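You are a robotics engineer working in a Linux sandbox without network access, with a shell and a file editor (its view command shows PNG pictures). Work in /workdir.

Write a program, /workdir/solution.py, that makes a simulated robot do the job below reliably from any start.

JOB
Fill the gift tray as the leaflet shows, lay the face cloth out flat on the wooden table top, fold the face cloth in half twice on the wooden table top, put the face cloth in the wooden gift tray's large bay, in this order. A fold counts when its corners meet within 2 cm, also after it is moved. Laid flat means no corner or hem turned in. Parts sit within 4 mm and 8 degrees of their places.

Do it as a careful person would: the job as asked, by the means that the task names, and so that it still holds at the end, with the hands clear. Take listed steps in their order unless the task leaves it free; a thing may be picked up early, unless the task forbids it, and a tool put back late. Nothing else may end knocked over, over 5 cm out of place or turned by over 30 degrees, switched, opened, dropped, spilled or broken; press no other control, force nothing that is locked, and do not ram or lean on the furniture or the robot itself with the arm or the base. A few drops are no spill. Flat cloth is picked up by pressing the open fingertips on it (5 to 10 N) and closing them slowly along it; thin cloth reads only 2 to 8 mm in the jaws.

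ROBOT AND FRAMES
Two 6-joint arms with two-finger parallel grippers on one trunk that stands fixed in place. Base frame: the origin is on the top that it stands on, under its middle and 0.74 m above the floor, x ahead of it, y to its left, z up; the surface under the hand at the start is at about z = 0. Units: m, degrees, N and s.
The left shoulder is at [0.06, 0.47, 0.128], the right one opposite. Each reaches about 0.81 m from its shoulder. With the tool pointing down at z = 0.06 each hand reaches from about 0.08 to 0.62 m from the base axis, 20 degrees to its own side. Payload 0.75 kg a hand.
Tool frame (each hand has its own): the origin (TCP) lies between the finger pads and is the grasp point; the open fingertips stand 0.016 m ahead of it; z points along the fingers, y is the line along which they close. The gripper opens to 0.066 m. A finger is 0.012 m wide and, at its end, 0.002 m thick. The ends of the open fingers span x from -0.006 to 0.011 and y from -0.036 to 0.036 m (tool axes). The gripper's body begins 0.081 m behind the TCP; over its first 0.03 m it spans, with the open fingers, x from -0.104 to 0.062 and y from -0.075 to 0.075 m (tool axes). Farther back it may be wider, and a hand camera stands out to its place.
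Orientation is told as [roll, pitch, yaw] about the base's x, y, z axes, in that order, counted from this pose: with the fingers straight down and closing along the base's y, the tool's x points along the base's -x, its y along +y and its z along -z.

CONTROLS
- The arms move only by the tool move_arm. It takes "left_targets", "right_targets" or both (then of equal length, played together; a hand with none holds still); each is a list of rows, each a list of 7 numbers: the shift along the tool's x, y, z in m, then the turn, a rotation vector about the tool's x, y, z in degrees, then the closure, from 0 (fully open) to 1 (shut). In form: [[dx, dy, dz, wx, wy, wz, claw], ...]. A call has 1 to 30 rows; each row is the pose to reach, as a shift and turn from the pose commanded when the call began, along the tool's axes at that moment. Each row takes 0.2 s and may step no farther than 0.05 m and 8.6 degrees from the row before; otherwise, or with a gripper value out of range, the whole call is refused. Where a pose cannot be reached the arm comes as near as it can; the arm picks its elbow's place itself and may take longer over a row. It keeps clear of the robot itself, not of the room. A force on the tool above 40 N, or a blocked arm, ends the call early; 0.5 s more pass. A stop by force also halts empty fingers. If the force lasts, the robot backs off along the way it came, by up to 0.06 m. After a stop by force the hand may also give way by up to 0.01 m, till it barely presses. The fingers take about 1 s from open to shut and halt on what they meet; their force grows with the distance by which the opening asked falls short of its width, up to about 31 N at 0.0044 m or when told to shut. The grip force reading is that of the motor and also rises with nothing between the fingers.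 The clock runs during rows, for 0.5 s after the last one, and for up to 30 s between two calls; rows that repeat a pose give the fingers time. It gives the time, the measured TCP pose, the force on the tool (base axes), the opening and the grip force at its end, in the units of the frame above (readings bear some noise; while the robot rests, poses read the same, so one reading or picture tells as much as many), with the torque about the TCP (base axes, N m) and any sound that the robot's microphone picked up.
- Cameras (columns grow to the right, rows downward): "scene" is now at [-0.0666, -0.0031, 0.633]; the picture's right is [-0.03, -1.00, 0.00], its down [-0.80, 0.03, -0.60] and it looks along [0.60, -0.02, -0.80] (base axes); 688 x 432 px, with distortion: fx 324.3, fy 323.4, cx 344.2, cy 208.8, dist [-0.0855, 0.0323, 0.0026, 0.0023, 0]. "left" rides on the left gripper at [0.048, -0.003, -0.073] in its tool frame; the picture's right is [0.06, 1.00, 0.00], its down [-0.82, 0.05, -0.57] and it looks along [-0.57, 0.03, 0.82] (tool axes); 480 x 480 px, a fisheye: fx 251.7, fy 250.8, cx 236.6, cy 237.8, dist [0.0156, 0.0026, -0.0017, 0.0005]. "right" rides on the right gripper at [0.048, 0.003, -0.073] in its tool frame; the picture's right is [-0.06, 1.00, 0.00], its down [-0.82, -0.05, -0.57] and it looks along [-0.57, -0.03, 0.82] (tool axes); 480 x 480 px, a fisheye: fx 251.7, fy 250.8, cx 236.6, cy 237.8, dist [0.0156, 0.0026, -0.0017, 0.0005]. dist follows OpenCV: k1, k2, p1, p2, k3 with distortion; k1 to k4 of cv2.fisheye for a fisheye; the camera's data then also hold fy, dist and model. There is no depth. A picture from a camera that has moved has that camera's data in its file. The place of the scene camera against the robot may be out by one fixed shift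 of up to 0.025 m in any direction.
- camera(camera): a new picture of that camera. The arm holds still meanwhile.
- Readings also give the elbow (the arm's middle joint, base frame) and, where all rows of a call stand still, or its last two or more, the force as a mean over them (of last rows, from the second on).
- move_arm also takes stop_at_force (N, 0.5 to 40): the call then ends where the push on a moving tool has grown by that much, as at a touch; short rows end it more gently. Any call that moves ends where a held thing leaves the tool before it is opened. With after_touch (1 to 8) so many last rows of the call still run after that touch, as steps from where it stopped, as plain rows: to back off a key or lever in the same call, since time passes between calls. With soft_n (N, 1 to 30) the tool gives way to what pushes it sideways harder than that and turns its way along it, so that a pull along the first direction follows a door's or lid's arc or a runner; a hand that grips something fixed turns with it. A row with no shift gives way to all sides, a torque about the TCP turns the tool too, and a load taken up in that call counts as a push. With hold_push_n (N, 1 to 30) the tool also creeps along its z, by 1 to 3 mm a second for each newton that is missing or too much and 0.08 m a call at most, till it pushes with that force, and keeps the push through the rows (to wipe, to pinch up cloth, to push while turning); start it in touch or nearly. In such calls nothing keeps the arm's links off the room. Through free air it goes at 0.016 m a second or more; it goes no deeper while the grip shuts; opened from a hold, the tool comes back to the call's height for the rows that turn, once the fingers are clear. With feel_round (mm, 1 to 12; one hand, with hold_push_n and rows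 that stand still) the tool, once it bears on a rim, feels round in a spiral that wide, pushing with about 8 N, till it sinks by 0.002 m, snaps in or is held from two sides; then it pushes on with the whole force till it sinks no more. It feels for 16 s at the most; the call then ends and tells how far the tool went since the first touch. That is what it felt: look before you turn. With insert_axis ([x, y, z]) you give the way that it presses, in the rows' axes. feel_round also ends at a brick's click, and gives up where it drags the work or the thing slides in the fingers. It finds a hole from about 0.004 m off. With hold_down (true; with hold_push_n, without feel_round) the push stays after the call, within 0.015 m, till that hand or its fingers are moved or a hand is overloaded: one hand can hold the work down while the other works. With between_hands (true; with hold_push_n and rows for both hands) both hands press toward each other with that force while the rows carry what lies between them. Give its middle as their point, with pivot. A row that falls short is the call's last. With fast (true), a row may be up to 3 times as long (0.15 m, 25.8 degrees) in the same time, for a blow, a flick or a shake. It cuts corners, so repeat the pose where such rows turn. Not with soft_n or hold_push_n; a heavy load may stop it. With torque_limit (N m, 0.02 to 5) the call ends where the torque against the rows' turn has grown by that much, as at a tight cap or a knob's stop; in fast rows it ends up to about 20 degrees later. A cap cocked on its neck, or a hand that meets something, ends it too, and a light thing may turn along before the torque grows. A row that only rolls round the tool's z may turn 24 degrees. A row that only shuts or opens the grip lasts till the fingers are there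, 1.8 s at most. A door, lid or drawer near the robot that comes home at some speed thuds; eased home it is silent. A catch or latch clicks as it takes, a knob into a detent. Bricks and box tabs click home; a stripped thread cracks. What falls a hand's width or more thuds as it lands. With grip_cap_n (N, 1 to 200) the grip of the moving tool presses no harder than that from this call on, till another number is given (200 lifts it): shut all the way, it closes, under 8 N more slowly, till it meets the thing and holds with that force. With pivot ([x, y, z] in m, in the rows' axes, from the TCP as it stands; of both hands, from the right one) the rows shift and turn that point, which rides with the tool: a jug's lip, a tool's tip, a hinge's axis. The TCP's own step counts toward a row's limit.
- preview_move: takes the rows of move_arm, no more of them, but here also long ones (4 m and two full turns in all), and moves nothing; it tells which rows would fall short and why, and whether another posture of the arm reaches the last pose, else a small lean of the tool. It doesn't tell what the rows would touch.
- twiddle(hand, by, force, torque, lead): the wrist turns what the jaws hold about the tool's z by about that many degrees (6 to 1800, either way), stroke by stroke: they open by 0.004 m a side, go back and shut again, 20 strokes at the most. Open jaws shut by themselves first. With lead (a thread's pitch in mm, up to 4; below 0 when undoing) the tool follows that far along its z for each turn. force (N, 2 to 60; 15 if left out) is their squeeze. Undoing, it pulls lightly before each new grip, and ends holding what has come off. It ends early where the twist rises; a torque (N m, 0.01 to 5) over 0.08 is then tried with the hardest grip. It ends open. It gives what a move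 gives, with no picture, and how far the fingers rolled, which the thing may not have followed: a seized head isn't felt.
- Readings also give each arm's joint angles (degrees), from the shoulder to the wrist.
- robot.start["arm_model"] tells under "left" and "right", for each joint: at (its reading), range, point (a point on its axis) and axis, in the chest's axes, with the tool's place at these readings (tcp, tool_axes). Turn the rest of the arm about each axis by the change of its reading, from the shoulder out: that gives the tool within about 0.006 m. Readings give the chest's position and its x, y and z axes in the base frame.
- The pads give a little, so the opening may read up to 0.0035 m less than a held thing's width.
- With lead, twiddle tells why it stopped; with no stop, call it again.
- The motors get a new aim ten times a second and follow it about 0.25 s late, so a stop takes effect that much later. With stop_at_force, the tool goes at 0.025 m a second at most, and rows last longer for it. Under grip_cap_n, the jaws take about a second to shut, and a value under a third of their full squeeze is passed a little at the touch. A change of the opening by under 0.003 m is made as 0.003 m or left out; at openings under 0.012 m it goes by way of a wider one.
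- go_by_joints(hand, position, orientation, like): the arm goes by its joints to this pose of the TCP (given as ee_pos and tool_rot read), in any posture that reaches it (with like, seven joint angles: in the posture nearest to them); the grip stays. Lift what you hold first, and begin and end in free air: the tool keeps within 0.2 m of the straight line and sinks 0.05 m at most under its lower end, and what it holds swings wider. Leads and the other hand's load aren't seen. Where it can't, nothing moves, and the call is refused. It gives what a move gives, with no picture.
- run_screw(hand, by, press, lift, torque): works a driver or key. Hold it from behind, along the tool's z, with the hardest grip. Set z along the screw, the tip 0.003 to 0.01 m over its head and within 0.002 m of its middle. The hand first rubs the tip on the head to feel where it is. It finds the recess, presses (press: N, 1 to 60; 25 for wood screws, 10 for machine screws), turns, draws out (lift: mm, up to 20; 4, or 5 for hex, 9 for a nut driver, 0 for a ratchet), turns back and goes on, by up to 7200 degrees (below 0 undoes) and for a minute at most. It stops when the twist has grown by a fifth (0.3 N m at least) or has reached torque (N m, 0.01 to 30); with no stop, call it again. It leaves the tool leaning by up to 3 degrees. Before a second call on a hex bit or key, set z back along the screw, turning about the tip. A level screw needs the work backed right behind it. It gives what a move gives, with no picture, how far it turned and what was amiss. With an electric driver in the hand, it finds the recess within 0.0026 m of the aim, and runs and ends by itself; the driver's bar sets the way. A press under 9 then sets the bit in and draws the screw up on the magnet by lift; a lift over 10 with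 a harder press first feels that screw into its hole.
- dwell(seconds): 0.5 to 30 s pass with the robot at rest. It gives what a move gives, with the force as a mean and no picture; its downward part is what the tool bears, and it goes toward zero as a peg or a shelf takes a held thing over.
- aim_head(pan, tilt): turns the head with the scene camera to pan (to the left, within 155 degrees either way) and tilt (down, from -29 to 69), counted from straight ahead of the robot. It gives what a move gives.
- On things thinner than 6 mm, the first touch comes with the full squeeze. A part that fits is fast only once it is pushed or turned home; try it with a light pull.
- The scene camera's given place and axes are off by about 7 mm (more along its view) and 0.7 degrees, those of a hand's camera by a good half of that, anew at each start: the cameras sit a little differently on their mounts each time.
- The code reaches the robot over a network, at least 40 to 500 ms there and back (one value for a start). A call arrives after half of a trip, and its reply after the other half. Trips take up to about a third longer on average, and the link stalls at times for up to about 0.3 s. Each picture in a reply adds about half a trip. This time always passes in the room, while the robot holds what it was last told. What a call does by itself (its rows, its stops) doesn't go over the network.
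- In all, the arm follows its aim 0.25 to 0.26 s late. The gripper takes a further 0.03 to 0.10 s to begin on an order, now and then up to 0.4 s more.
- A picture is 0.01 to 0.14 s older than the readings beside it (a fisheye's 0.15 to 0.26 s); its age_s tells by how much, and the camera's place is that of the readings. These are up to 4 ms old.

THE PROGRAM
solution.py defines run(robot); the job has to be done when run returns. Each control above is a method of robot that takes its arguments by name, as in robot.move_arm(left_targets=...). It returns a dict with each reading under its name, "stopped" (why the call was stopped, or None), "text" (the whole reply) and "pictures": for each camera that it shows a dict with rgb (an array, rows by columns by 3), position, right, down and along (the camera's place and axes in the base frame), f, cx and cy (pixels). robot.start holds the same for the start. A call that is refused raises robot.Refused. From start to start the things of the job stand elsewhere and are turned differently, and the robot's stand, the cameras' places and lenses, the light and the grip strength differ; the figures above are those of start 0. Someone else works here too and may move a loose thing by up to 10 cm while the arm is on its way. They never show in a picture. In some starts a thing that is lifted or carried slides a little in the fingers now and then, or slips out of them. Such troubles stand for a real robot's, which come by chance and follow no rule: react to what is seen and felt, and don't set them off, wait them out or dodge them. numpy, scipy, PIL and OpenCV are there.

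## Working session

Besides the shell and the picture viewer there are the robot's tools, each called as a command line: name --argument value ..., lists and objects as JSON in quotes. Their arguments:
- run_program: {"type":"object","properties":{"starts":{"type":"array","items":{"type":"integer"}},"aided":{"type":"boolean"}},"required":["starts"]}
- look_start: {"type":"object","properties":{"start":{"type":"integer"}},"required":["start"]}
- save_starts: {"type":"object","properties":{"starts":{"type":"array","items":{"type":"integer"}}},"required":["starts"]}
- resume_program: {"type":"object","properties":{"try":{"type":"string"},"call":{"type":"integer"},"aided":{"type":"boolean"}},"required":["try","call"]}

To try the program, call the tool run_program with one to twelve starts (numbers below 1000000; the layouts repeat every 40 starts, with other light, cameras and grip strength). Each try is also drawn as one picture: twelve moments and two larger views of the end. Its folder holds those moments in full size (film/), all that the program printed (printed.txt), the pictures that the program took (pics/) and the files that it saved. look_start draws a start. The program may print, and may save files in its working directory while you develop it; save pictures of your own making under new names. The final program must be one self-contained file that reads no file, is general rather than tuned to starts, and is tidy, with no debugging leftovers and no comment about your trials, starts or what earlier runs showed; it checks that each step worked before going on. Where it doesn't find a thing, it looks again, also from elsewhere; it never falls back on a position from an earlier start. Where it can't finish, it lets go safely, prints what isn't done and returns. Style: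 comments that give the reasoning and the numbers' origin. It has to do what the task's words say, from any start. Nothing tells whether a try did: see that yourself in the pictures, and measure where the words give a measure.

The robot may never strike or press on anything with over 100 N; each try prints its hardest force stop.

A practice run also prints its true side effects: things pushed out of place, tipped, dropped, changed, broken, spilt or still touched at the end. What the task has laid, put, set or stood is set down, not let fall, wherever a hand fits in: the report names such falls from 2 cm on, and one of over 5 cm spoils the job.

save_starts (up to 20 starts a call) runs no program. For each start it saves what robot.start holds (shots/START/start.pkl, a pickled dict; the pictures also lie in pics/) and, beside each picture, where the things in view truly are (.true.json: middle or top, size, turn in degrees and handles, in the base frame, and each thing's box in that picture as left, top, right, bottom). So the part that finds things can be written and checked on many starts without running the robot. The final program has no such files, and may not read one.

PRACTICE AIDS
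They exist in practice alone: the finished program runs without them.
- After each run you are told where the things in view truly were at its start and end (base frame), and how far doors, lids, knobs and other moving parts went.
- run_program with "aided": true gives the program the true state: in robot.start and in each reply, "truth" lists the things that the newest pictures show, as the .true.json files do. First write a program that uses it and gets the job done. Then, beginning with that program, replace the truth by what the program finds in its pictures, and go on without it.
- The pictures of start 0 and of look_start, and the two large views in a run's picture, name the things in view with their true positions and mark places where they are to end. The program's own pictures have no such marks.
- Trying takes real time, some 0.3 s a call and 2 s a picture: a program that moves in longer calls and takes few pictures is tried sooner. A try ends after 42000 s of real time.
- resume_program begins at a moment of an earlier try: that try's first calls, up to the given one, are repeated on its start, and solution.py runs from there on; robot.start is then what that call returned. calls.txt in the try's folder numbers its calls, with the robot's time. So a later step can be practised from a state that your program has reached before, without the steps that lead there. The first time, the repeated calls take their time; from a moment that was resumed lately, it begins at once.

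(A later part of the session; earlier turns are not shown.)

run_program --starts '[1,4,8,10,13,15,16,18,19,20,21,22]' --aided true

```text
start 1: the program ran to its end; ended at 232 s after 147 calls; force stops 0; side effects: none; picture: runs/080_start1/film.png
truly, at the start (base frame, m): wooden gift tray middle [0.316, 0.44, 0.018], turned -90.0 degrees; slatted soap dish middle [0.486, 0.535, 0.024], turned -90.0 degrees; blossom bath soap middle [0.5, 0.456, 0.021], turned 0.0 degrees; hand balm tin middle [0.52, 0.246, 0.017], turned -67.0 degrees; face cloth middle [0.419, -0.371, 0.007], its own corners [[0.399, -0.419, 0.008], [0.55, -0.534, 0.024], [0.338, -0.333, 0.008], [0.325, -0.194, 0.003]], 62% lying open; wooden table top top [0.346, 0.12, 0.0], turned -90.0 degrees; wooden gift tray's large bay top [0.316, 0.487, 0.006], turned -90.0 degrees; gift board middle [0.486, 0.45, 0.004], turned -90.0 degrees; bath gift leaflet middle [0.636, 0.55, 0.133], turned -90.0 degrees
truly, at the end (base frame, m): wooden gift tray middle [0.316, 0.44, 0.018], turned -90.0 degrees; slatted soap dish middle [0.486, 0.535, 0.024], turned -90.0 degrees; blossom bath soap middle [0.5, 0.456, 0.021], turned 0.0 degrees; hand balm tin middle [0.52, 0.246, 0.017], turned -67.0 degrees; face cloth middle [0.318, 0.488, 0.019], its own corners [[0.356, 0.411, 0.029], [0.36, 0.396, 0.021], [0.366, 0.395, 0.015], [0.368, 0.402, 0.009]], 27% lying open; wooden table top top [0.346, 0.12, 0.0], turned -90.0 degrees; wooden gift tray's large bay top [0.316, 0.487, 0.006], turned -90.0 degrees; microwave door middle [0.346, -0.804, 0.311], turned to 0.0 degrees (shut 0.0, open 100.0); gift board middle [0.486, 0.45, 0.004], turned -90.0 degrees; bath gift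 leaflet middle [0.636, 0.55, 0.133], turned -90.0 degrees; top left sink unit drawer middle [0.375, -0.891, 0.047], slid to 0.0 (shut 0.0, open 0.475)
truly, parts that move: microwave door turns from 0 (shut) to 100 (open) degrees: 0 at the start, 0 to 0 on the way, 0 at the end; top left sink unit drawer slides from 0 (shut) to 475 (open) mm: 0 at the start, 0 to 0 on the way, 0 at the end

start 4: the program ran to its end; ended at 244 s after 160 calls; force stops 0; side effects: none; picture: runs/080_start4/film.png
truly, at the start (base frame, m): wooden gift tray middle [0.316, 0.44, 0.018], turned -90.0 degrees; slatted soap dish middle [0.486, 0.535, 0.024], turned -90.0 degrees; blossom bath soap middle [0.486, 0.445, 0.021], turned -90.0 degrees; hand balm tin middle [0.513, 0.206, 0.017], turned 143.0 degrees; face cloth middle [0.466, -0.383, 0.007], its own corners [[0.457, -0.434, 0.008], [0.628, -0.515, 0.024], [0.38, -0.362, 0.008], [0.337, -0.228, 0.003]], 62% lying open; wooden table top top [0.346, 0.12, 0.0], turned -90.0 degrees; wooden gift tray's large bay top [0.316, 0.487, 0.006], turned -90.0 degrees
truly, at the end (base frame, m): wooden gift tray middle [0.316, 0.44, 0.018], turned -90.0 degrees; slatted soap dish middle [0.486, 0.535, 0.024], turned -90.0 degrees; blossom bath soap middle [0.486, 0.445, 0.021], turned -90.0 degrees; hand balm tin middle [0.513, 0.206, 0.017], turned 143.0 degrees; face cloth middle [0.313, 0.485, 0.019], its own corners [[0.375, 0.413, 0.028], [0.362, 0.398, 0.022], [0.366, 0.395, 0.016], [0.367, 0.405, 0.009]], 27% lying open; wooden table top top [0.346, 0.12, 0.0], turned -90.0 degrees; wooden gift tray's large bay top [0.316, 0.487, 0.006], turned -90.0 degrees; microwave door middle [0.346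, -0.804, 0.311], turned to 0.0 degrees (shut 0.0, open 100.0); gift board middle [0.486, 0.45, 0.004], turned -90.0 degrees; bath gift leaflet middle [0.643, 0.548, 0.133], turned -89.0 degrees
truly, parts that move: microwave door turns from 0 (shut) to 100 (open) degrees: 0 at the start, 0 to 0 on the way, 0 at the end; top left sink unit drawer slides from 0 (shut) to 475 (open) mm: 0 at the start, 0 to 0 on the way, 0 at the end

start 8: the program ran to its end; ended at 277 s after 157 calls; force stops 0; side effects: none; picture: runs/080_start8/film.png
truly, at the start (base frame, m): wooden gift tray middle [0.316, 0.39, 0.018], turned -90.0 degrees; slatted soap dish middle [0.486, 0.485, 0.024], turned -90.0 degrees; blossom bath soap middle [0.486, 0.395, 0.021], turned -90.0 degrees; hand balm tin middle [0.469, 0.248, 0.021], turned 28.0 degrees; face cloth middle [0.39, -0.416, 0.007], its own corners [[0.381, -0.468, 0.008], [0.551, -0.55, 0.024], [0.304, -0.395, 0.008], [0.262, -0.261, 0.003]], 62% lying open; wooden table top top [0.346, 0.07, 0.0], turned -90.0 degrees; wooden gift tray's large bay top [0.316, 0.437, 0.006], turned -90.0 degrees; gift board middle [0.486, 0.4, 0.004], turned -90.0 degrees; bath gift leaflet middle [0.636, 0.5, 0.133], turned -90.0 degrees
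truly, at the end (base frame, m): wooden gift tray middle [0.316, 0.39, 0.018], turned -90.0 degrees; slatted soap dish middle [0.486, 0.485, 0.024], turned -90.0 degrees; blossom bath soap middle [0.486, 0.395, 0.021], turned -90.0 degrees; hand balm tin middle [0.469, 0.248, 0.021], turned 28.0 degrees; face cloth middle [0.317, 0.438, 0.02], its own corners [[0.355, 0.362, 0.029], [0.369, 0.353, 0.025], [0.367, 0.344, 0.017], [0.368, 0.356, 0.009]], 27% lying open; wooden table top top [0.346, 0.07, 0.0], turned -90.0 degrees; wooden gift tray's large bay top [0.316, 0.437, 0.006], turned -90.0 degrees; microwave door middle [0.346, -0.854, 0.311], turned to 0.0 degrees (shut 0.0, open 100.0); gift board middle [0.486, 0.4, 0.004], turned -90.0 degrees; bath gift leaflet middle [0.636, 0.5, 0.133], turned -90.0 degrees
truly, parts that move: microwave door turns from 0 (shut) to 100 (open) degrees: 0 at the start, 0 to 0 on the way, 0 at the end; microwave turntable turns from 0 (shut) to 90 (open) degrees: 0 at the start, 0 to 0 on the way, 0 at the end
Trying again, since the face cloth is not where it was

start 10: the program ran to its end; ended at 230 s after 154 calls; force stops 0; side effects: none; picture: runs/080_start10/film.png
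truly, at the start (base frame, m): wooden gift tray middle [0.316, 0.44, 0.018], turned -90.0 degrees; slatted soap dish middle [0.486, 0.535, 0.024], turned -90.0 degrees; blossom bath soap middle [0.486, 0.445, 0.021], turned -90.0 degrees; hand balm tin middle [0.461, 0.324, 0.025], turned 180.0 degrees; face cloth middle [0.413, -0.368, 0.007], its own corners [[0.394, -0.416, 0.008], [0.544, -0.531, 0.024], [0.332, -0.331, 0.008], [0.318, -0.191, 0.003]], 62% lying open; wooden table top top [0.346, 0.12, 0.0], turned -90.0 degrees; wooden gift tray's large bay top [0.316, 0.487, 0.006], turned -90.0 degrees; gift board middle [0.486, 0.45, 0.004], turned -90.0 degrees; bath gift leaflet middle [0.636, 0.55, 0.133], turned -90.0 degrees
truly, at the end (base frame, m): wooden gift tray middle [0.316, 0.44, 0.018], turned -90.0 degrees; slatted soap dish middle [0.486, 0.535, 0.024], turned -90.0 degrees; blossom bath soap middle [0.486, 0.445, 0.021], turned -90.0 degrees; hand balm tin middle [0.461, 0.324, 0.025], turned 180.0 degrees; face cloth middle [0.318, 0.484, 0.02], its own corners [[0.357, 0.401, 0.029], [0.364, 0.392, 0.023], [0.367, 0.393, 0.017], [0.368, 0.404, 0.009]], 27% lying open; wooden table top top [0.346, 0.12, 0.0], turned -90.0 degrees; wooden gift tray's large bay top [0.316, 0.487, 0.006], turned -90.0 degrees; microwave door middle [0.346, -0.804, 0.311], turned to 0.0 degrees (shut 0.0, open 100.0); gift board middle [0.486, 0.45, 0.004], turned -90.0 degrees; bath gift leaflet middle [0.636, 0.55, 0.133], turned -90.0 degrees; top left sink unit drawer middle [0.375, -0.891, 0.047], slid to 0.0 (shut 0.0, open 0.475)
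truly, parts that move: microwave door turns from 0 (shut) to 100 (open) degrees: 0 at the start, 0 to 0 on the way, 0 at the end; top left sink unit drawer slides from 0 (shut) to 475 (open) mm: 0 at the start, 0 to 0 on the way, 0 at the end

start 13: the program ran to its end; ended at 359 s after 196 calls; force stops 0; side effects: none; picture: runs/080_start13/film.png
truly, at the start (base frame, m): wooden gift tray middle [0.31, 0.454, 0.018], turned -90.0 degrees; slatted soap dish middle [0.486, 0.535, 0.024], turned -90.0 degrees; blossom bath soap middle [0.486, 0.445, 0.021], turned -90.0 degrees; hand balm tin middle [0.375, 0.233, 0.017], turned 13.0 degrees; face cloth middle [0.367, -0.361, 0.007], its own corners [[0.35, -0.41, 0.008], [0.504, -0.519, 0.024], [0.285, -0.326, 0.008], [0.266, -0.187, 0.003]], 62% lying open; wooden table top top [0.346, 0.12, 0.0], turned -90.0 degrees; wooden gift tray's large bay top [0.31, 0.501, 0.006], turned -90.0 degrees; microwave door middle [0.346, -0.804, 0.311], turned to 0.0 degrees (shut 0.0, open 100.0); gift board middle [0.486, 0.45, 0.004], turned -90.0 degrees
truly, at the end (base frame, m): wooden gift tray middle [0.31, 0.454, 0.018], turned -90.0 degrees; slatted soap dish middle [0.486, 0.535, 0.024], turned -90.0 degrees; blossom bath soap middle [0.486, 0.445, 0.021], turned -90.0 degrees; hand balm tin middle [0.375, 0.233, 0.017], turned 13.0 degrees; face cloth middle [0.309, 0.505, 0.019], its own corners [[0.364, 0.431, 0.031], [0.358, 0.42, 0.022], [0.36, 0.413, 0.017], [0.367, 0.426, 0.009]], 28% lying open; wooden table top top [0.346, 0.12, 0.0], turned -90.0 degrees; wooden gift tray's large bay top [0.31, 0.501, 0.006], turned -90.0 degrees; microwave door middle [0.346,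 -0.804, 0.311], turned to 0.0 degrees (shut 0.0, open 100.0); gift board middle [0.486, 0.45, 0.004], turned -90.0 degrees; bath gift leaflet middle [0.636, 0.55, 0.133], turned -90.0 degrees; top left sink unit drawer middle [0.375, -0.891, 0.047], slid to 0.0 (shut 0.0, open 0.475)
truly, parts that move: microwave door turns from 0 (shut) to 100 (open) degrees: 0 at the start, 0 to 0 on the way, 0 at the end; top left sink unit drawer slides from 0 (shut) to 475 (open) mm: 0 at the start, 0 to 0 on the way, 0 at the end
Trying again, since the face cloth is not where it was
Trying again, since the face cloth is not where it was
Trying again, since the face cloth is not where it was
Trying again, since the face cloth is not where it was

start 15: the program ran to its end; ended at 244 s after 154 calls; force stops 0; side effects: none; picture: runs/080_start15/film.png
truly, at the start (base frame, m): wooden gift tray middle [0.309, 0.446, 0.018], turned -93.0 degrees; slatted soap dish middle [0.486, 0.535, 0.024], turned -90.0 degrees; blossom bath soap middle [0.486, 0.445, 0.021], turned -90.0 degrees; hand balm tin middle [0.491, 0.267, 0.017], turned -52.0 degrees; face cloth middle [0.49, -0.331, 0.007], its own corners [[0.474, -0.381, 0.008], [0.634, -0.483, 0.024], [0.406, -0.3, 0.008], [0.381, -0.162, 0.003]], 62% lying open; wooden table top top [0.346, 0.12, 0.0], turned -90.0 degrees; wooden gift tray's large bay top [0.311, 0.493, 0.006], turned -93.0 degrees; gift board middle [0.486, 0.45, 0.004], turned -90.0 degrees; bath gift leaflet middle [0.636, 0.55, 0.133], turned -90.0 degrees
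truly, at the end (base frame, m): wooden gift tray middle [0.309, 0.446, 0.018], turned -93.0 degrees; slatted soap dish middle [0.486, 0.535, 0.024], turned -90.0 degrees; blossom bath soap middle [0.486, 0.445, 0.021], turned -90.0 degrees; hand balm tin middle [0.491, 0.267, 0.017], turned -52.0 degrees; face cloth middle [0.311, 0.49, 0.019], its own corners [[0.357, 0.406, 0.032], [0.353, 0.399, 0.022], [0.357, 0.397, 0.017], [0.363, 0.407, 0.009]], 27% lying open; wooden table top top [0.346, 0.12, 0.0], turned -90.0 degrees; wooden gift tray's large bay top [0.311, 0.493, 0.006], turned -93.0 degrees; microwave door middle [0.346, -0.804, 0.311], turned to 0.0 degrees (shut 0.0, open 100.0); gift board middle [0.486, 0.45, 0.004], turned -90.0 degrees; microwave turntable middle [0.511, -0.812, 0.219], turned to 0.0 degrees (shut 0.0, open 90.0); bath gift leaflet middle [0.636, 0.55, 0.133], turned -90.0 degrees; top left sink unit drawer middle [0.375, -0.891, 0.047], slid to 0.0 (shut 0.0, open 0.475)
truly, parts that move: microwave door turns from 0 (shut) to 100 (open) degrees: 0 at the start, 0 to 0 on the way, 0 at the end; microwave turntable turns from 0 (shut) to 90 (open) degrees: 0 at the start, 0 to 0 on the way, 0 at the end; top left sink unit drawer slides from 0 (shut) to 475 (open) mm: 0 at the start, 0 to 0 on the way, 0 at the end

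start 16: the program ran to its end; ended at 234 s after 155 calls; force stops 0; side effects: none; picture: runs/080_start16/film.png
truly, at the start (base frame, m): wooden gift tray middle [0.316, 0.44, 0.018], turned -90.0 degrees; slatted soap dish middle [0.486, 0.535, 0.024], turned -90.0 degrees; blossom bath soap middle [0.486, 0.445, 0.021], turned -90.0 degrees; hand balm tin middle [0.48, 0.326, 0.025], turned -63.0 degrees; face cloth middle [0.385, -0.354, 0.007], its own corners [[0.389, -0.405, 0.008], [0.574, -0.442, 0.024], [0.296, -0.355, 0.008], [0.222, -0.236, 0.003]], 62% lying open; wooden table top top [0.346, 0.12, 0.0], turned -90.0 degrees; wooden gift tray's large bay top [0.316, 0.487, 0.006], turned -90.0 degrees; gift board middle [0.486, 0.45, 0.004], turned -90.0 degrees; bath gift leaflet middle [0.636, 0.55, 0.133], turned -90.0 degrees
truly, at the end (base frame, m): wooden gift tray middle [0.316, 0.44, 0.018], turned -90.0 degrees; slatted soap dish middle [0.486, 0.535, 0.024], turned -90.0 degrees; blossom bath soap middle [0.486, 0.445, 0.021], turned -90.0 degrees; hand balm tin middle [0.48, 0.326, 0.025], turned -63.0 degrees; face cloth middle [0.316, 0.487, 0.019], its own corners [[0.354, 0.404, 0.03], [0.36, 0.394, 0.021], [0.364, 0.394, 0.016], [0.366, 0.406, 0.009]], 27% lying open; wooden table top top [0.346, 0.12, 0.0], turned -90.0 degrees; wooden gift tray's large bay top [0.316, 0.487, 0.006], turned -90.0 degrees; microwave door middle [0.346, -0.804, 0.311], turned to 0.0 degrees (shut 0.0, open 100.0); gift board middle [0.486, 0.45, 0.004], turned -90.0 degrees; bath gift leaflet middle [0.636, 0.55, 0.133], turned -90.0 degrees; top left sink unit drawer middle [0.375, -0.891, 0.047], slid to 0.0 (shut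 0.0, open 0.475)
truly, parts that move: microwave door turns from 0 (shut) to 100 (open) degrees: 0 at the start, 0 to 0 on the way, 0 at the end; top left sink unit drawer slides from 0 (shut) to 475 (open) mm: 0 at the start, 0 to 0 on the way, 0 at the end

start 18: the program ran to its end; ended at 228 s after 151 calls; force stops 0; side effects: none; picture: runs/080_start18/film.png
truly, at the start (base frame, m): wooden gift tray middle [0.31, 0.441, 0.018], turned -90.0 degrees; slatted soap dish middle [0.476, 0.576, 0.02], turned 167.0 degrees; blossom bath soap middle [0.501, 0.422, 0.021], turned -5.0 degrees; hand balm tin middle [0.468, 0.337, 0.025], turned 16.0 degrees; face cloth middle [0.488, -0.343, 0.007], its own corners [[0.474, -0.393, 0.008], [0.636, -0.491, 0.024], [0.404, -0.315, 0.008], [0.374, -0.177, 0.003]], 62% lying open; wooden table top top [0.346, 0.12, 0.0], turned -90.0 degrees; wooden gift tray's large bay top [0.31, 0.488, 0.006], turned -90.0 degrees; gift board middle [0.486, 0.45, 0.004], turned -90.0 degrees; bath gift leaflet middle [0.639, 0.546, 0.133], turned -91.0 degrees
truly, at the end (base frame, m): wooden gift tray middle [0.31, 0.441, 0.018], turned -90.0 degrees; slatted soap dish middle [0.476, 0.576, 0.02], turned 167.0 degrees; blossom bath soap middle [0.501, 0.422, 0.021], turned -5.0 degrees; hand balm tin middle [0.468, 0.337, 0.025], turned 16.0 degrees; face cloth middle [0.311, 0.489, 0.02], its own corners [[0.366, 0.41, 0.03], [0.365, 0.406, 0.021], [0.364, 0.396, 0.016], [0.368, 0.413, 0.009]], 27% lying open; wooden table top top [0.346, 0.12, 0.0], turned -90.0 degrees; wooden gift tray's large bay top [0.31, 0.488, 0.006], turned -90.0 degrees; microwave door middle [0.346, -0.804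, 0.311], turned to 0.0 degrees (shut 0.0, open 100.0); gift board middle [0.486, 0.45, 0.004], turned -90.0 degrees; bath gift leaflet middle [0.639, 0.546, 0.133], turned -91.0 degrees; top left sink unit drawer middle [0.375, -0.891, 0.047], slid to 0.0 (shut 0.0, open 0.475)
truly, parts that move: microwave door turns from 0 (shut) to 100 (open) degrees: 0 at the start, 0 to 0 on the way, 0 at the end; top left sink unit drawer slides from 0 (shut) to 475 (open) mm: 0 at the start, 0 to 0 on the way, 0 at the end

start 19: the program ran to its end; ended at 281 s after 157 calls; force stops 0; side effects: none; picture: runs/080_start19/film.png
truly, at the start (base frame, m): wooden gift tray middle [0.311, 0.435, 0.018], turned -89.0 degrees; slatted soap dish middle [0.486, 0.535, 0.024], turned -90.0 degrees; blossom bath soap middle [0.486, 0.445, 0.021], turned -90.0 degrees; hand balm tin middle [0.513, 0.295, 0.021], turned 107.0 degrees; face cloth middle [0.455, -0.367, 0.007], its own corners [[0.45, -0.419, 0.008], [0.626, -0.489, 0.024], [0.368, -0.353, 0.008], [0.316, -0.222, 0.003]], 61% lying open; wooden table top top [0.346, 0.12, 0.0], turned -90.0 degrees; wooden gift tray's large bay top [0.31, 0.482, 0.006], turned -89.0 degrees; gift board middle [0.486, 0.45, 0.004], turned -90.0 degrees
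truly, at the end (base frame, m): wooden gift tray middle [0.311, 0.435, 0.018], turned -89.0 degrees; slatted soap dish middle [0.486, 0.535, 0.024], turned -90.0 degrees; blossom bath soap middle [0.486, 0.445, 0.021], turned -90.0 degrees; hand balm tin middle [0.513, 0.295, 0.021], turned 107.0 degrees; face cloth middle [0.313, 0.481, 0.019], its own corners [[0.362, 0.407, 0.03], [0.372, 0.397, 0.021], [0.368, 0.39, 0.016], [0.371, 0.399, 0.009]], 27% lying open; wooden table top top [0.346, 0.12, 0.0], turned -90.0 degrees; wooden gift tray's large bay top [0.31, 0.482, 0.006], turned -89.0 degrees; microwave door middle [0.346, -0.804, 0.311], turned to 0.0 degrees (shut 0.0, open 100.0); gift board middle [0.486, 0.45, 0.004], turned -90.0 degrees; microwave turntable middle [0.512, -0.812, 0.219], turned to 0.0 degrees (shut 0.0, open 90.0); bath gift leaflet middle [0.64, 0.555, 0.133], turned -90.0 degrees
truly, parts that move: top left sink unit drawer slides from 0 (shut) to 475 (open) mm: 0 at the start, 0 to 0 on the way, 0 at the end; microwave door turns from 0 (shut) to 100 (open) degrees: 0 at the start, 0 to 0 on the way, 0 at the end; microwave turntable turns from 0 (shut) to 90 (open) degrees: 0 at the start, 0 to 0 on the way, 0 at the end

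start 20: the program ran to its end; ended at 245 s after 156 calls; force stops 0; side effects: none; picture: runs/080_start20/film.png
truly, at the start (base frame, m): wooden gift tray middle [0.312, 0.409, 0.018], turned -90.0 degrees; slatted soap dish middle [0.486, 0.535, 0.024], turned -90.0 degrees; blossom bath soap middle [0.486, 0.445, 0.021], turned -90.0 degrees; hand balm tin middle [0.447, 0.666, 0.017], turned 26.0 degrees; face cloth middle [0.452, -0.368, 0.007], its own corners [[0.453, -0.42, 0.008], [0.637, -0.467, 0.024], [0.363, -0.366, 0.008], [0.295, -0.243, 0.003]], 62% lying open; wooden table top top [0.346, 0.12, 0.0], turned -90.0 degrees; wooden gift tray's large bay top [0.312, 0.456, 0.006], turned -90.0 degrees; microwave door middle [0.346, -0.804, 0.311], turned to 0.0 degrees (shut 0.0, open 100.0); gift board middle [0.486, 0.45, 0.004], turned -90.0 degrees; top left sink unit drawer middle [0.375, -0.891, 0.047], slid to 0.0 (shut 0.0, open 0.475)
truly, at the end (base frame, m): wooden gift tray middle [0.312, 0.409, 0.018], turned -90.0 degrees; slatted soap dish middle [0.486, 0.535, 0.024], turned -90.0 degrees; blossom bath soap middle [0.486, 0.445, 0.021], turned -90.0 degrees; hand balm tin middle [0.447, 0.666, 0.017], turned 26.0 degrees; face cloth middle [0.307, 0.454, 0.021], its own corners [[0.341, 0.371, 0.03], [0.352, 0.361, 0.023], [0.357, 0.361, 0.018], [0.362, 0.379, 0.009]], 26% lying open; wooden table top top [0.346, 0.12, 0.0], turned -90.0 degrees; wooden gift tray's large bay top [0.312, 0.456, 0.006], turned -90.0 degrees; microwave door middle [0.346, -0.804, 0.311], turned to 0.0 degrees (shut 0.0, open 100.0); gift board middle [0.486, 0.45, 0.004], turned -90.0 degrees; bath gift leaflet middle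 [0.636, 0.55, 0.133], turned -90.0 degrees; top left sink unit drawer middle [0.375, -0.891, 0.047], slid to 0.0 (shut 0.0, open 0.475)
truly, parts that move: microwave door turns from 0 (shut) to 100 (open) degrees: 0 at the start, 0 to 0 on the way, 0 at the end; top left sink unit drawer slides from 0 (shut) to 475 (open) mm: 0 at the start, 0 to 0 on the way, 0 at the end

start 21: the program ran to its end; ended at 259 s after 151 calls; force stops 0; side effects: none; picture: runs/080_start21/film.png
truly, at the start (base frame, m): wooden gift tray middle [0.312, 0.37, 0.018], turned -91.0 degrees; slatted soap dish middle [0.486, 0.485, 0.024], turned -90.0 degrees; blossom bath soap middle [0.486, 0.395, 0.021], turned -90.0 degrees; hand balm tin middle [0.473, 0.274, 0.025], turned -45.0 degrees; face cloth middle [0.463, -0.382, 0.007], its own corners [[0.467, -0.433, 0.008], [0.652, -0.47, 0.024], [0.374, -0.383, 0.008], [0.3, -0.264, 0.003]], 62% lying open; wooden table top top [0.346, 0.07, 0.0], turned -90.0 degrees; wooden gift tray's large bay top [0.313, 0.417, 0.006], turned -91.0 degrees; gift board middle [0.486, 0.4, 0.004], turned -90.0 degrees; bath gift leaflet middle [0.636, 0.5, 0.133], turned -90.0 degrees
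truly, at the end (base frame, m): wooden gift tray middle [0.312, 0.37, 0.018], turned -91.0 degrees; slatted soap dish middle [0.486, 0.485, 0.024], turned -90.0 degrees; blossom bath soap middle [0.486, 0.395, 0.021], turned -90.0 degrees; hand balm tin middle [0.473, 0.274, 0.025], turned -45.0 degrees; face cloth middle [0.313, 0.421, 0.019], its own corners [[0.371, 0.353, 0.03], [0.372, 0.34, 0.022], [0.364, 0.328, 0.017], [0.374, 0.341, 0.009]], 28% lying open; wooden table top top [0.346, 0.07, 0.0], turned -90.0 degrees; wooden gift tray's large bay top [0.313, 0.417, 0.006], turned -91.0 degrees; microwave door middle [0.346, -0.854, 0.311], turned to 0.0 degrees (shut 0.0, open 100.0); gift board middle [0.486, 0.4, 0.004], turned -90.0 degrees; bath gift leaflet middle [0.636, 0.5, 0.133], turned -90.0 degrees
truly, parts that move: microwave door turns from 0 (shut) to 100 (open) degrees: 0 at the start, 0 to 0 on the way, 0 at the end; microwave turntable turns from 0 (shut) to 90 (open) degrees: 0 at the start, 0 to 0 on the way, 0 at the end

start 22: the program ran to its end; ended at 244 s after 152 calls; force stops 0; side effects: none; picture: runs/080_start22/film.png
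truly, at the start (base frame, m): wooden gift tray middle [0.316, 0.44, 0.018], turned -90.0 degrees; slatted soap dish middle [0.478, 0.541, 0.024], turned 87.0 degrees; blossom bath soap middle [0.486, 0.445, 0.021], turned -90.0 degrees; hand balm tin middle [0.469, 0.3, 0.022], turned -19.0 degrees; face cloth middle [0.453, -0.351, 0.007], its own corners [[0.456, -0.403, 0.008], [0.641, -0.443, 0.024], [0.364, -0.351, 0.008], [0.292, -0.231, 0.003]], 62% lying open; wooden table top top [0.346, 0.12, 0.0], turned -90.0 degrees; wooden gift tray's large bay top [0.316, 0.487, 0.006], turned -90.0 degrees; gift board middle [0.486, 0.45, 0.004], turned -90.0 degrees; bath gift leaflet middle [0.636, 0.55, 0.133], turned -90.0 degrees
truly, at the end (base frame, m): wooden gift tray middle [0.316, 0.44, 0.018], turned -90.0 degrees; slatted soap dish middle [0.478, 0.541, 0.024], turned 87.0 degrees; blossom bath soap middle [0.486, 0.445, 0.021], turned -90.0 degrees; hand balm tin middle [0.469, 0.3, 0.022], turned -19.0 degrees; face cloth middle [0.315, 0.485, 0.019], its own corners [[0.368, 0.406, 0.032], [0.365, 0.396, 0.023], [0.365, 0.394, 0.016], [0.366, 0.408, 0.009]], 27% lying open; wooden table top top [0.346, 0.12, 0.0], turned -90.0 degrees; wooden gift tray's large bay top [0.316, 0.487, 0.006], turned -90.0 degrees; microwave door middle [0.346, -0.804, 0.311], turned to 0.0 degrees (shut 0.0, open 100.0); gift board middle [0.486, 0.45, 0.004], turned -90.0 degrees; bath gift leaflet middle [0.636, 0.55, 0.133], turned -90.0 degrees
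truly, parts that move: microwave door turns from 0 (shut) to 100 (open) degrees: 0 at the start, 0 to 0 on the way, 0 at the end; top left sink unit drawer slides from 0 (shut) to 475 (open) mm: 0 at the start, 0 to 0 on the way, 0 at the end
```

```bash
cd /workdir; python3 tmp/fs.py 080 | cut -c1-230
```

```text
080/1    F1 w(  6,  7) L( -1, 10) R(  1,  9) | F2 w( 12) c0(  5,-13) c1(  2,  4) c2( -3,  9) max 23 | ST w( 22) d0(-17, 22) d2(  1,-16) max 19 regrip None [13.7] 
080/10   F1 w(  5,  5) L( -1, 11) R( -4, 12) | F2 w(  9) c0(  2, -0) c1(  0, 11) c2( -4, 11) max 13 | ST w( 22) d0(-13, -3) d2(  3,-22) max 13 regrip None [13.0] 
080/13   F1 w(  5,  5) L(  0,  9) R(  4, 13) | F2 w( 12) c0( -1,-10) c1(  1,  4) c2( -4,  8) max 18 | ST w( 18) d0( -2, 15) d2( -3,-21) max 18 regrip None [13.7]  the face cloth is not where it was  the face cloth is not where it 
080/15   F1 w(  5,  5) L(  0,  6) R(  5, 11) | F2 w(  7) c0(  2, -0) c1(  1,  8) c2( -4,  6) max  8 | ST w( 17) d0( -8, -1) d2( -2,-16) max 13 regrip slip [9.2] 
080/16   F1 w(  5,  5) L( -1, 10) R( -2, 11) | F2 w(  8) c0(  9,  3) c1(  2, 16) c2( -4, 10) max 16 | ST w( 21) d0(-21, -5) d2(  2,-22) max 14  
080/18   F1 w(  5,  6) L( -2,  8) R(  0, 12) | F2 w(  8) c0( -2, -2) c1( -4,  6) c2( -5,  9) max 11 | ST w( 20) d0(  0, -1) d2(  1,-26) max 17  
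080/19   F1 w(  5,  4) L( -2,  9) R( -0, 10) | F2 w( 13) c0(  2, -6) c1( -2, 11) c2( -4,  9) max 17 | ST w( 21) d0(-11, 14) d2(  1,-18) max 18 regrip slip [16.0 14.8] regrip None [14.0] 
080/20   F1 w(  5,  5) L(  1, 15) R(-12, 21) | F2 w(  8) c0( 11, 12) c1(  2, 20) c2( -2, 14) max 20 | ST w( 19) d0(-32,-20) d2( -3,-32) max 22 regrip None [13.6] 
080/21   F1 w(  5,  5) L( -1,  6) R(  0, 11) | F2 w( 12) c0( -1,-12) c1( -1,  2) c2( -3,  6) max 18 | ST w( 19) d0( -2, 24) d2( -7,-19) max 26 regrip None [13.9] 
080/22   F1 w(  5,  5) L( -1,  9) R( -2, 10) | F2 w(  9) c0(  0,  3) c1( -2, 15) c2( -4,  9) max 15 | ST w( 20) d0(  2, -5) d2(  3,-23) max 14 regrip slip [15.6 14.7] 
080/4    F1 w(  5,  6) L( -3,  3) R( -2,  8) | F2 w( 11) c0(-10,-16) c1(  1, 12) c2( -5,  4) max 30 | ST w( 20) d0( 18, 24) d2(  4,-14) max 20  
080/8    F1 w(  5,  5) L( -1,  5) R( -3, 12) | F2 w( 13) c0(  3,-10) c1(  2,  4) c2( -4,  4) max 16 | ST w( 21) d0(-16, 16) d2(  3,-16) max 22 regrip None [14.5]  the face cloth is not where it was
f1L ( -1,  8)+-(  1,  3) f1R ( -1, 12)+-(  4,  3) e2 (  2, -4)+-(  5,  8) c1 (  0,  9)+-(  2,  5) st ( -8,  7)+-( 12, 14) end ( 17, 18)+-(  5,  4)
```

```bash
cd /workdir; cat tmp/sh.py; ls runs/080_start21/k*; grep -n "pinched\|fold2\|  end\|landed\|NOTE" runs/080_start21/log.txt | tail -12;  grep -n "pinched\|fold2\|  end\|landed\|NOTE" runs/080_start16/log.txt | tail -8; grep -h "TROUBLE\|agree" runs/080_start13/log.txt runs/080_start8/log.txt
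```

```text
import sys; sys.path.insert(0,'/workdir/tmp')
from cr import *
# sh.py tags cols run... : rectified head pictures at REL tags
tags=sys.argv[1].split(','); cols=int(sys.argv[2]); ims=[]
for run in sys.argv[3:]:
    d='/workdir/runs/'+run; R=recs(d); body=pickle.load(open(d+'/cp_cal.pkl','rb'))[1][0]
    for t in tags:
        n=[int(l.split()[0]) for l in open(d+'/log.txt') if 'REL '+t+' ' in l][-1]
        while not (R[n][0]=='camera' and R[n][1]['camera']=='scene'): n-=1
        r=R[n][2]; v=View(r['pictures']['scene']); v.T=body.scene_pose; v=balance(v); C=np.array(cloth(r)['own_corners'])
        k=0.001; m=(0.30,-0.06) if C[0,1]<0.2 else (0.31,0.44); N=185
        g=np.stack(np.meshgrid(np.arange(-N,N),np.arange(-N,N)),-1); P=np.dstack([m[0]-g[...,1]*k,m[1]-g[...,0]*k,np.full(g.shape[:2],0.006 if t=='step0' else 0.012)])
        im=np.clip(v.sample(v.project(P)),0,255).astype(np.uint8)[:,:,::-1].copy()
        for i,p in enumerate(C): cv2.circle(im,(int(round(N-(p[1]-m[1])/k)),int(round(N-(p[0]-m[0])/k))),2,[(0,255,0),(0,0,255),(255,255,0),(0,255,255)][i],-1)
        cv2.putText(im,run+' '+t,(4,14),0,.5,(0,0,0),1); ims.append(im)
while len(ims)%cols: ims.append(ims[0]*0)
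cv2.imwrite('/workdir/tmp/m.png',np.vstack([np.hstack(ims[i:i+cols]) for i in range(0,len(ims),cols)]))
runs/080_start21/k008_mount.jpg
runs/080_start21/k025_mount.jpg
runs/080_start21/k035_cal0.jpg
runs/080_start21/k035_cal1.jpg
runs/080_start21/k035_cal2.jpg
runs/080_start21/k035_cal3.jpg
runs/080_start21/k035_cal4.jpg
runs/080_start21/k035_cal5.jpg
runs/080_start21/k035_cal6.jpg
runs/080_start21/k035_cal7.jpg
runs/080_start21/k035_cal8.jpg
runs/080_start21/k039_over.jpg
runs/080_start21/k042_right.jpg
runs/080_start21/k054_over.jpg
runs/080_start21/k057_left.jpg
runs/080_start21/k058_right.jpg
runs/080_start21/k078_over.jpg
runs/080_start21/k079_over.jpg
runs/080_start21/k082_left.jpg
runs/080_start21/k083_right.jpg
runs/080_start21/k096_left.jpg
runs/080_start21/k097_right.jpg
runs/080_start21/k106_over.jpg
runs/080_start21/k109_right.jpg
runs/080_start21/k118_right.jpg
runs/080_start21/k127_over.jpg
runs/080_start21/k130_left.jpg
runs/080_start21/k148_bay.jpg
runs/080_start21/k151_over.jpg
111: 90 150.0 landed left [4.6 -3.3 4.1] [0.2, -0.3, 8.3]
112: 90 150.0 landed right [3.0 1.2 3.1] [-0.2, -1.2, 12.3]
113: 91 153.9 pinched left w 0.0050 [434.4 71.5 3.4] 9.8
114: 91 153.9 pinched right w 0.0048 [432.7 -187.3 2.6] 10.7
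145:109 180.0   end [-2.3 4.6]
148:112 185.1 landed right [-0.2 1.2 7.1] [1.0, 1.4, 9.4]
149:113 188.5 NOTE regrip None [13.9]
150:114 189.7 pinched right w 0.0125 [239.8 -170.3 6.7] 16.0
154:118 194.8   end [0.8 -2.6]
159:122 200.3 fold2 held [1.7 -56.9] end err [-1.2 1.2 -2.4]
174:133 221.2 landed left [0.3 0.3 9.5] [-3.0, 5.9, 9.8]
175:134 225.4 pinched left w 0.0190 [277.5 29.7 8.2] 10.7
112: 92 137.6 pinched right w 0.0046 [429.2 -187.2 4.4] 11.2
145:111 161.9   end [-3.6 6.3]
151:117 169.2 landed right [0.3 3.6 5.9] [-1.2, -1.7, 9.9]
152:118 172.5 pinched right w 0.0076 [230.5 -165.9 6.0] 19.1
156:122 176.6   end [2.9 -6.2]
161:126 181.4 fold2 held [1.1 -60.8] end err [0.8 -0.8 0.2]
176:137 200.2 landed left [-0.1 0.9 10.0] [-2.3, 4.4, 9.6]
177:138 204.1 pinched left w 0.0207 [270.0 27.2 9.8] 9.6
 42  71.1   agree 3.1
 59 105.3   agree 2.3
 60 105.3   agree 3.2
 84 153.1   agree 31.9
 84 153.1 TROUBLE the face cloth is not where it was
 93 168.9   agree 30.2
 93 168.9 TROUBLE the face cloth is not where it was
103 186.2   agree 34.1
103 186.2 TROUBLE the face cloth is not where it was
112 201.9   agree 29.5
112 201.9 TROUBLE the face cloth is not where it was
121 217.7   agree 2.4
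122 217.7   agree 1.6
149 267.1   agree 2.1
173 309.6   agree 3.8
 42  67.9   agree 4.2
 57  99.5   agree 2.7
 58  99.5   agree 3.0
 82 143.9   agree 24.0
 82 143.9 TROUBLE the face cloth is not where it was
 91 158.9   agree 1.8
 92 158.9   agree 1.6
118 200.2   agree 4.8
136 233.5   agree 3.6
```

```bash
cd /workdir && python3 - <<'E'
import cv2,glob,numpy as np
fs=['080_start13/k084_left','080_start13/k112_left','080_start8/k082_left']
a=np.hstack([cv2.resize(cv2.imread('runs/%s.jpg'%f),(400,400)) for f in fs]); cv2.imwrite('tmp/a.png',a)
E
python3 tmp/pp.py 3 400 080_start13:84,112 080_start8:82; python3 -c "
import cv2,numpy as np
cv2.imwrite('tmp/m.png',np.vstack([cv2.imread('tmp/a.png'),cv2.imread('tmp/m.png')]))"
```

```text
(no output)
```

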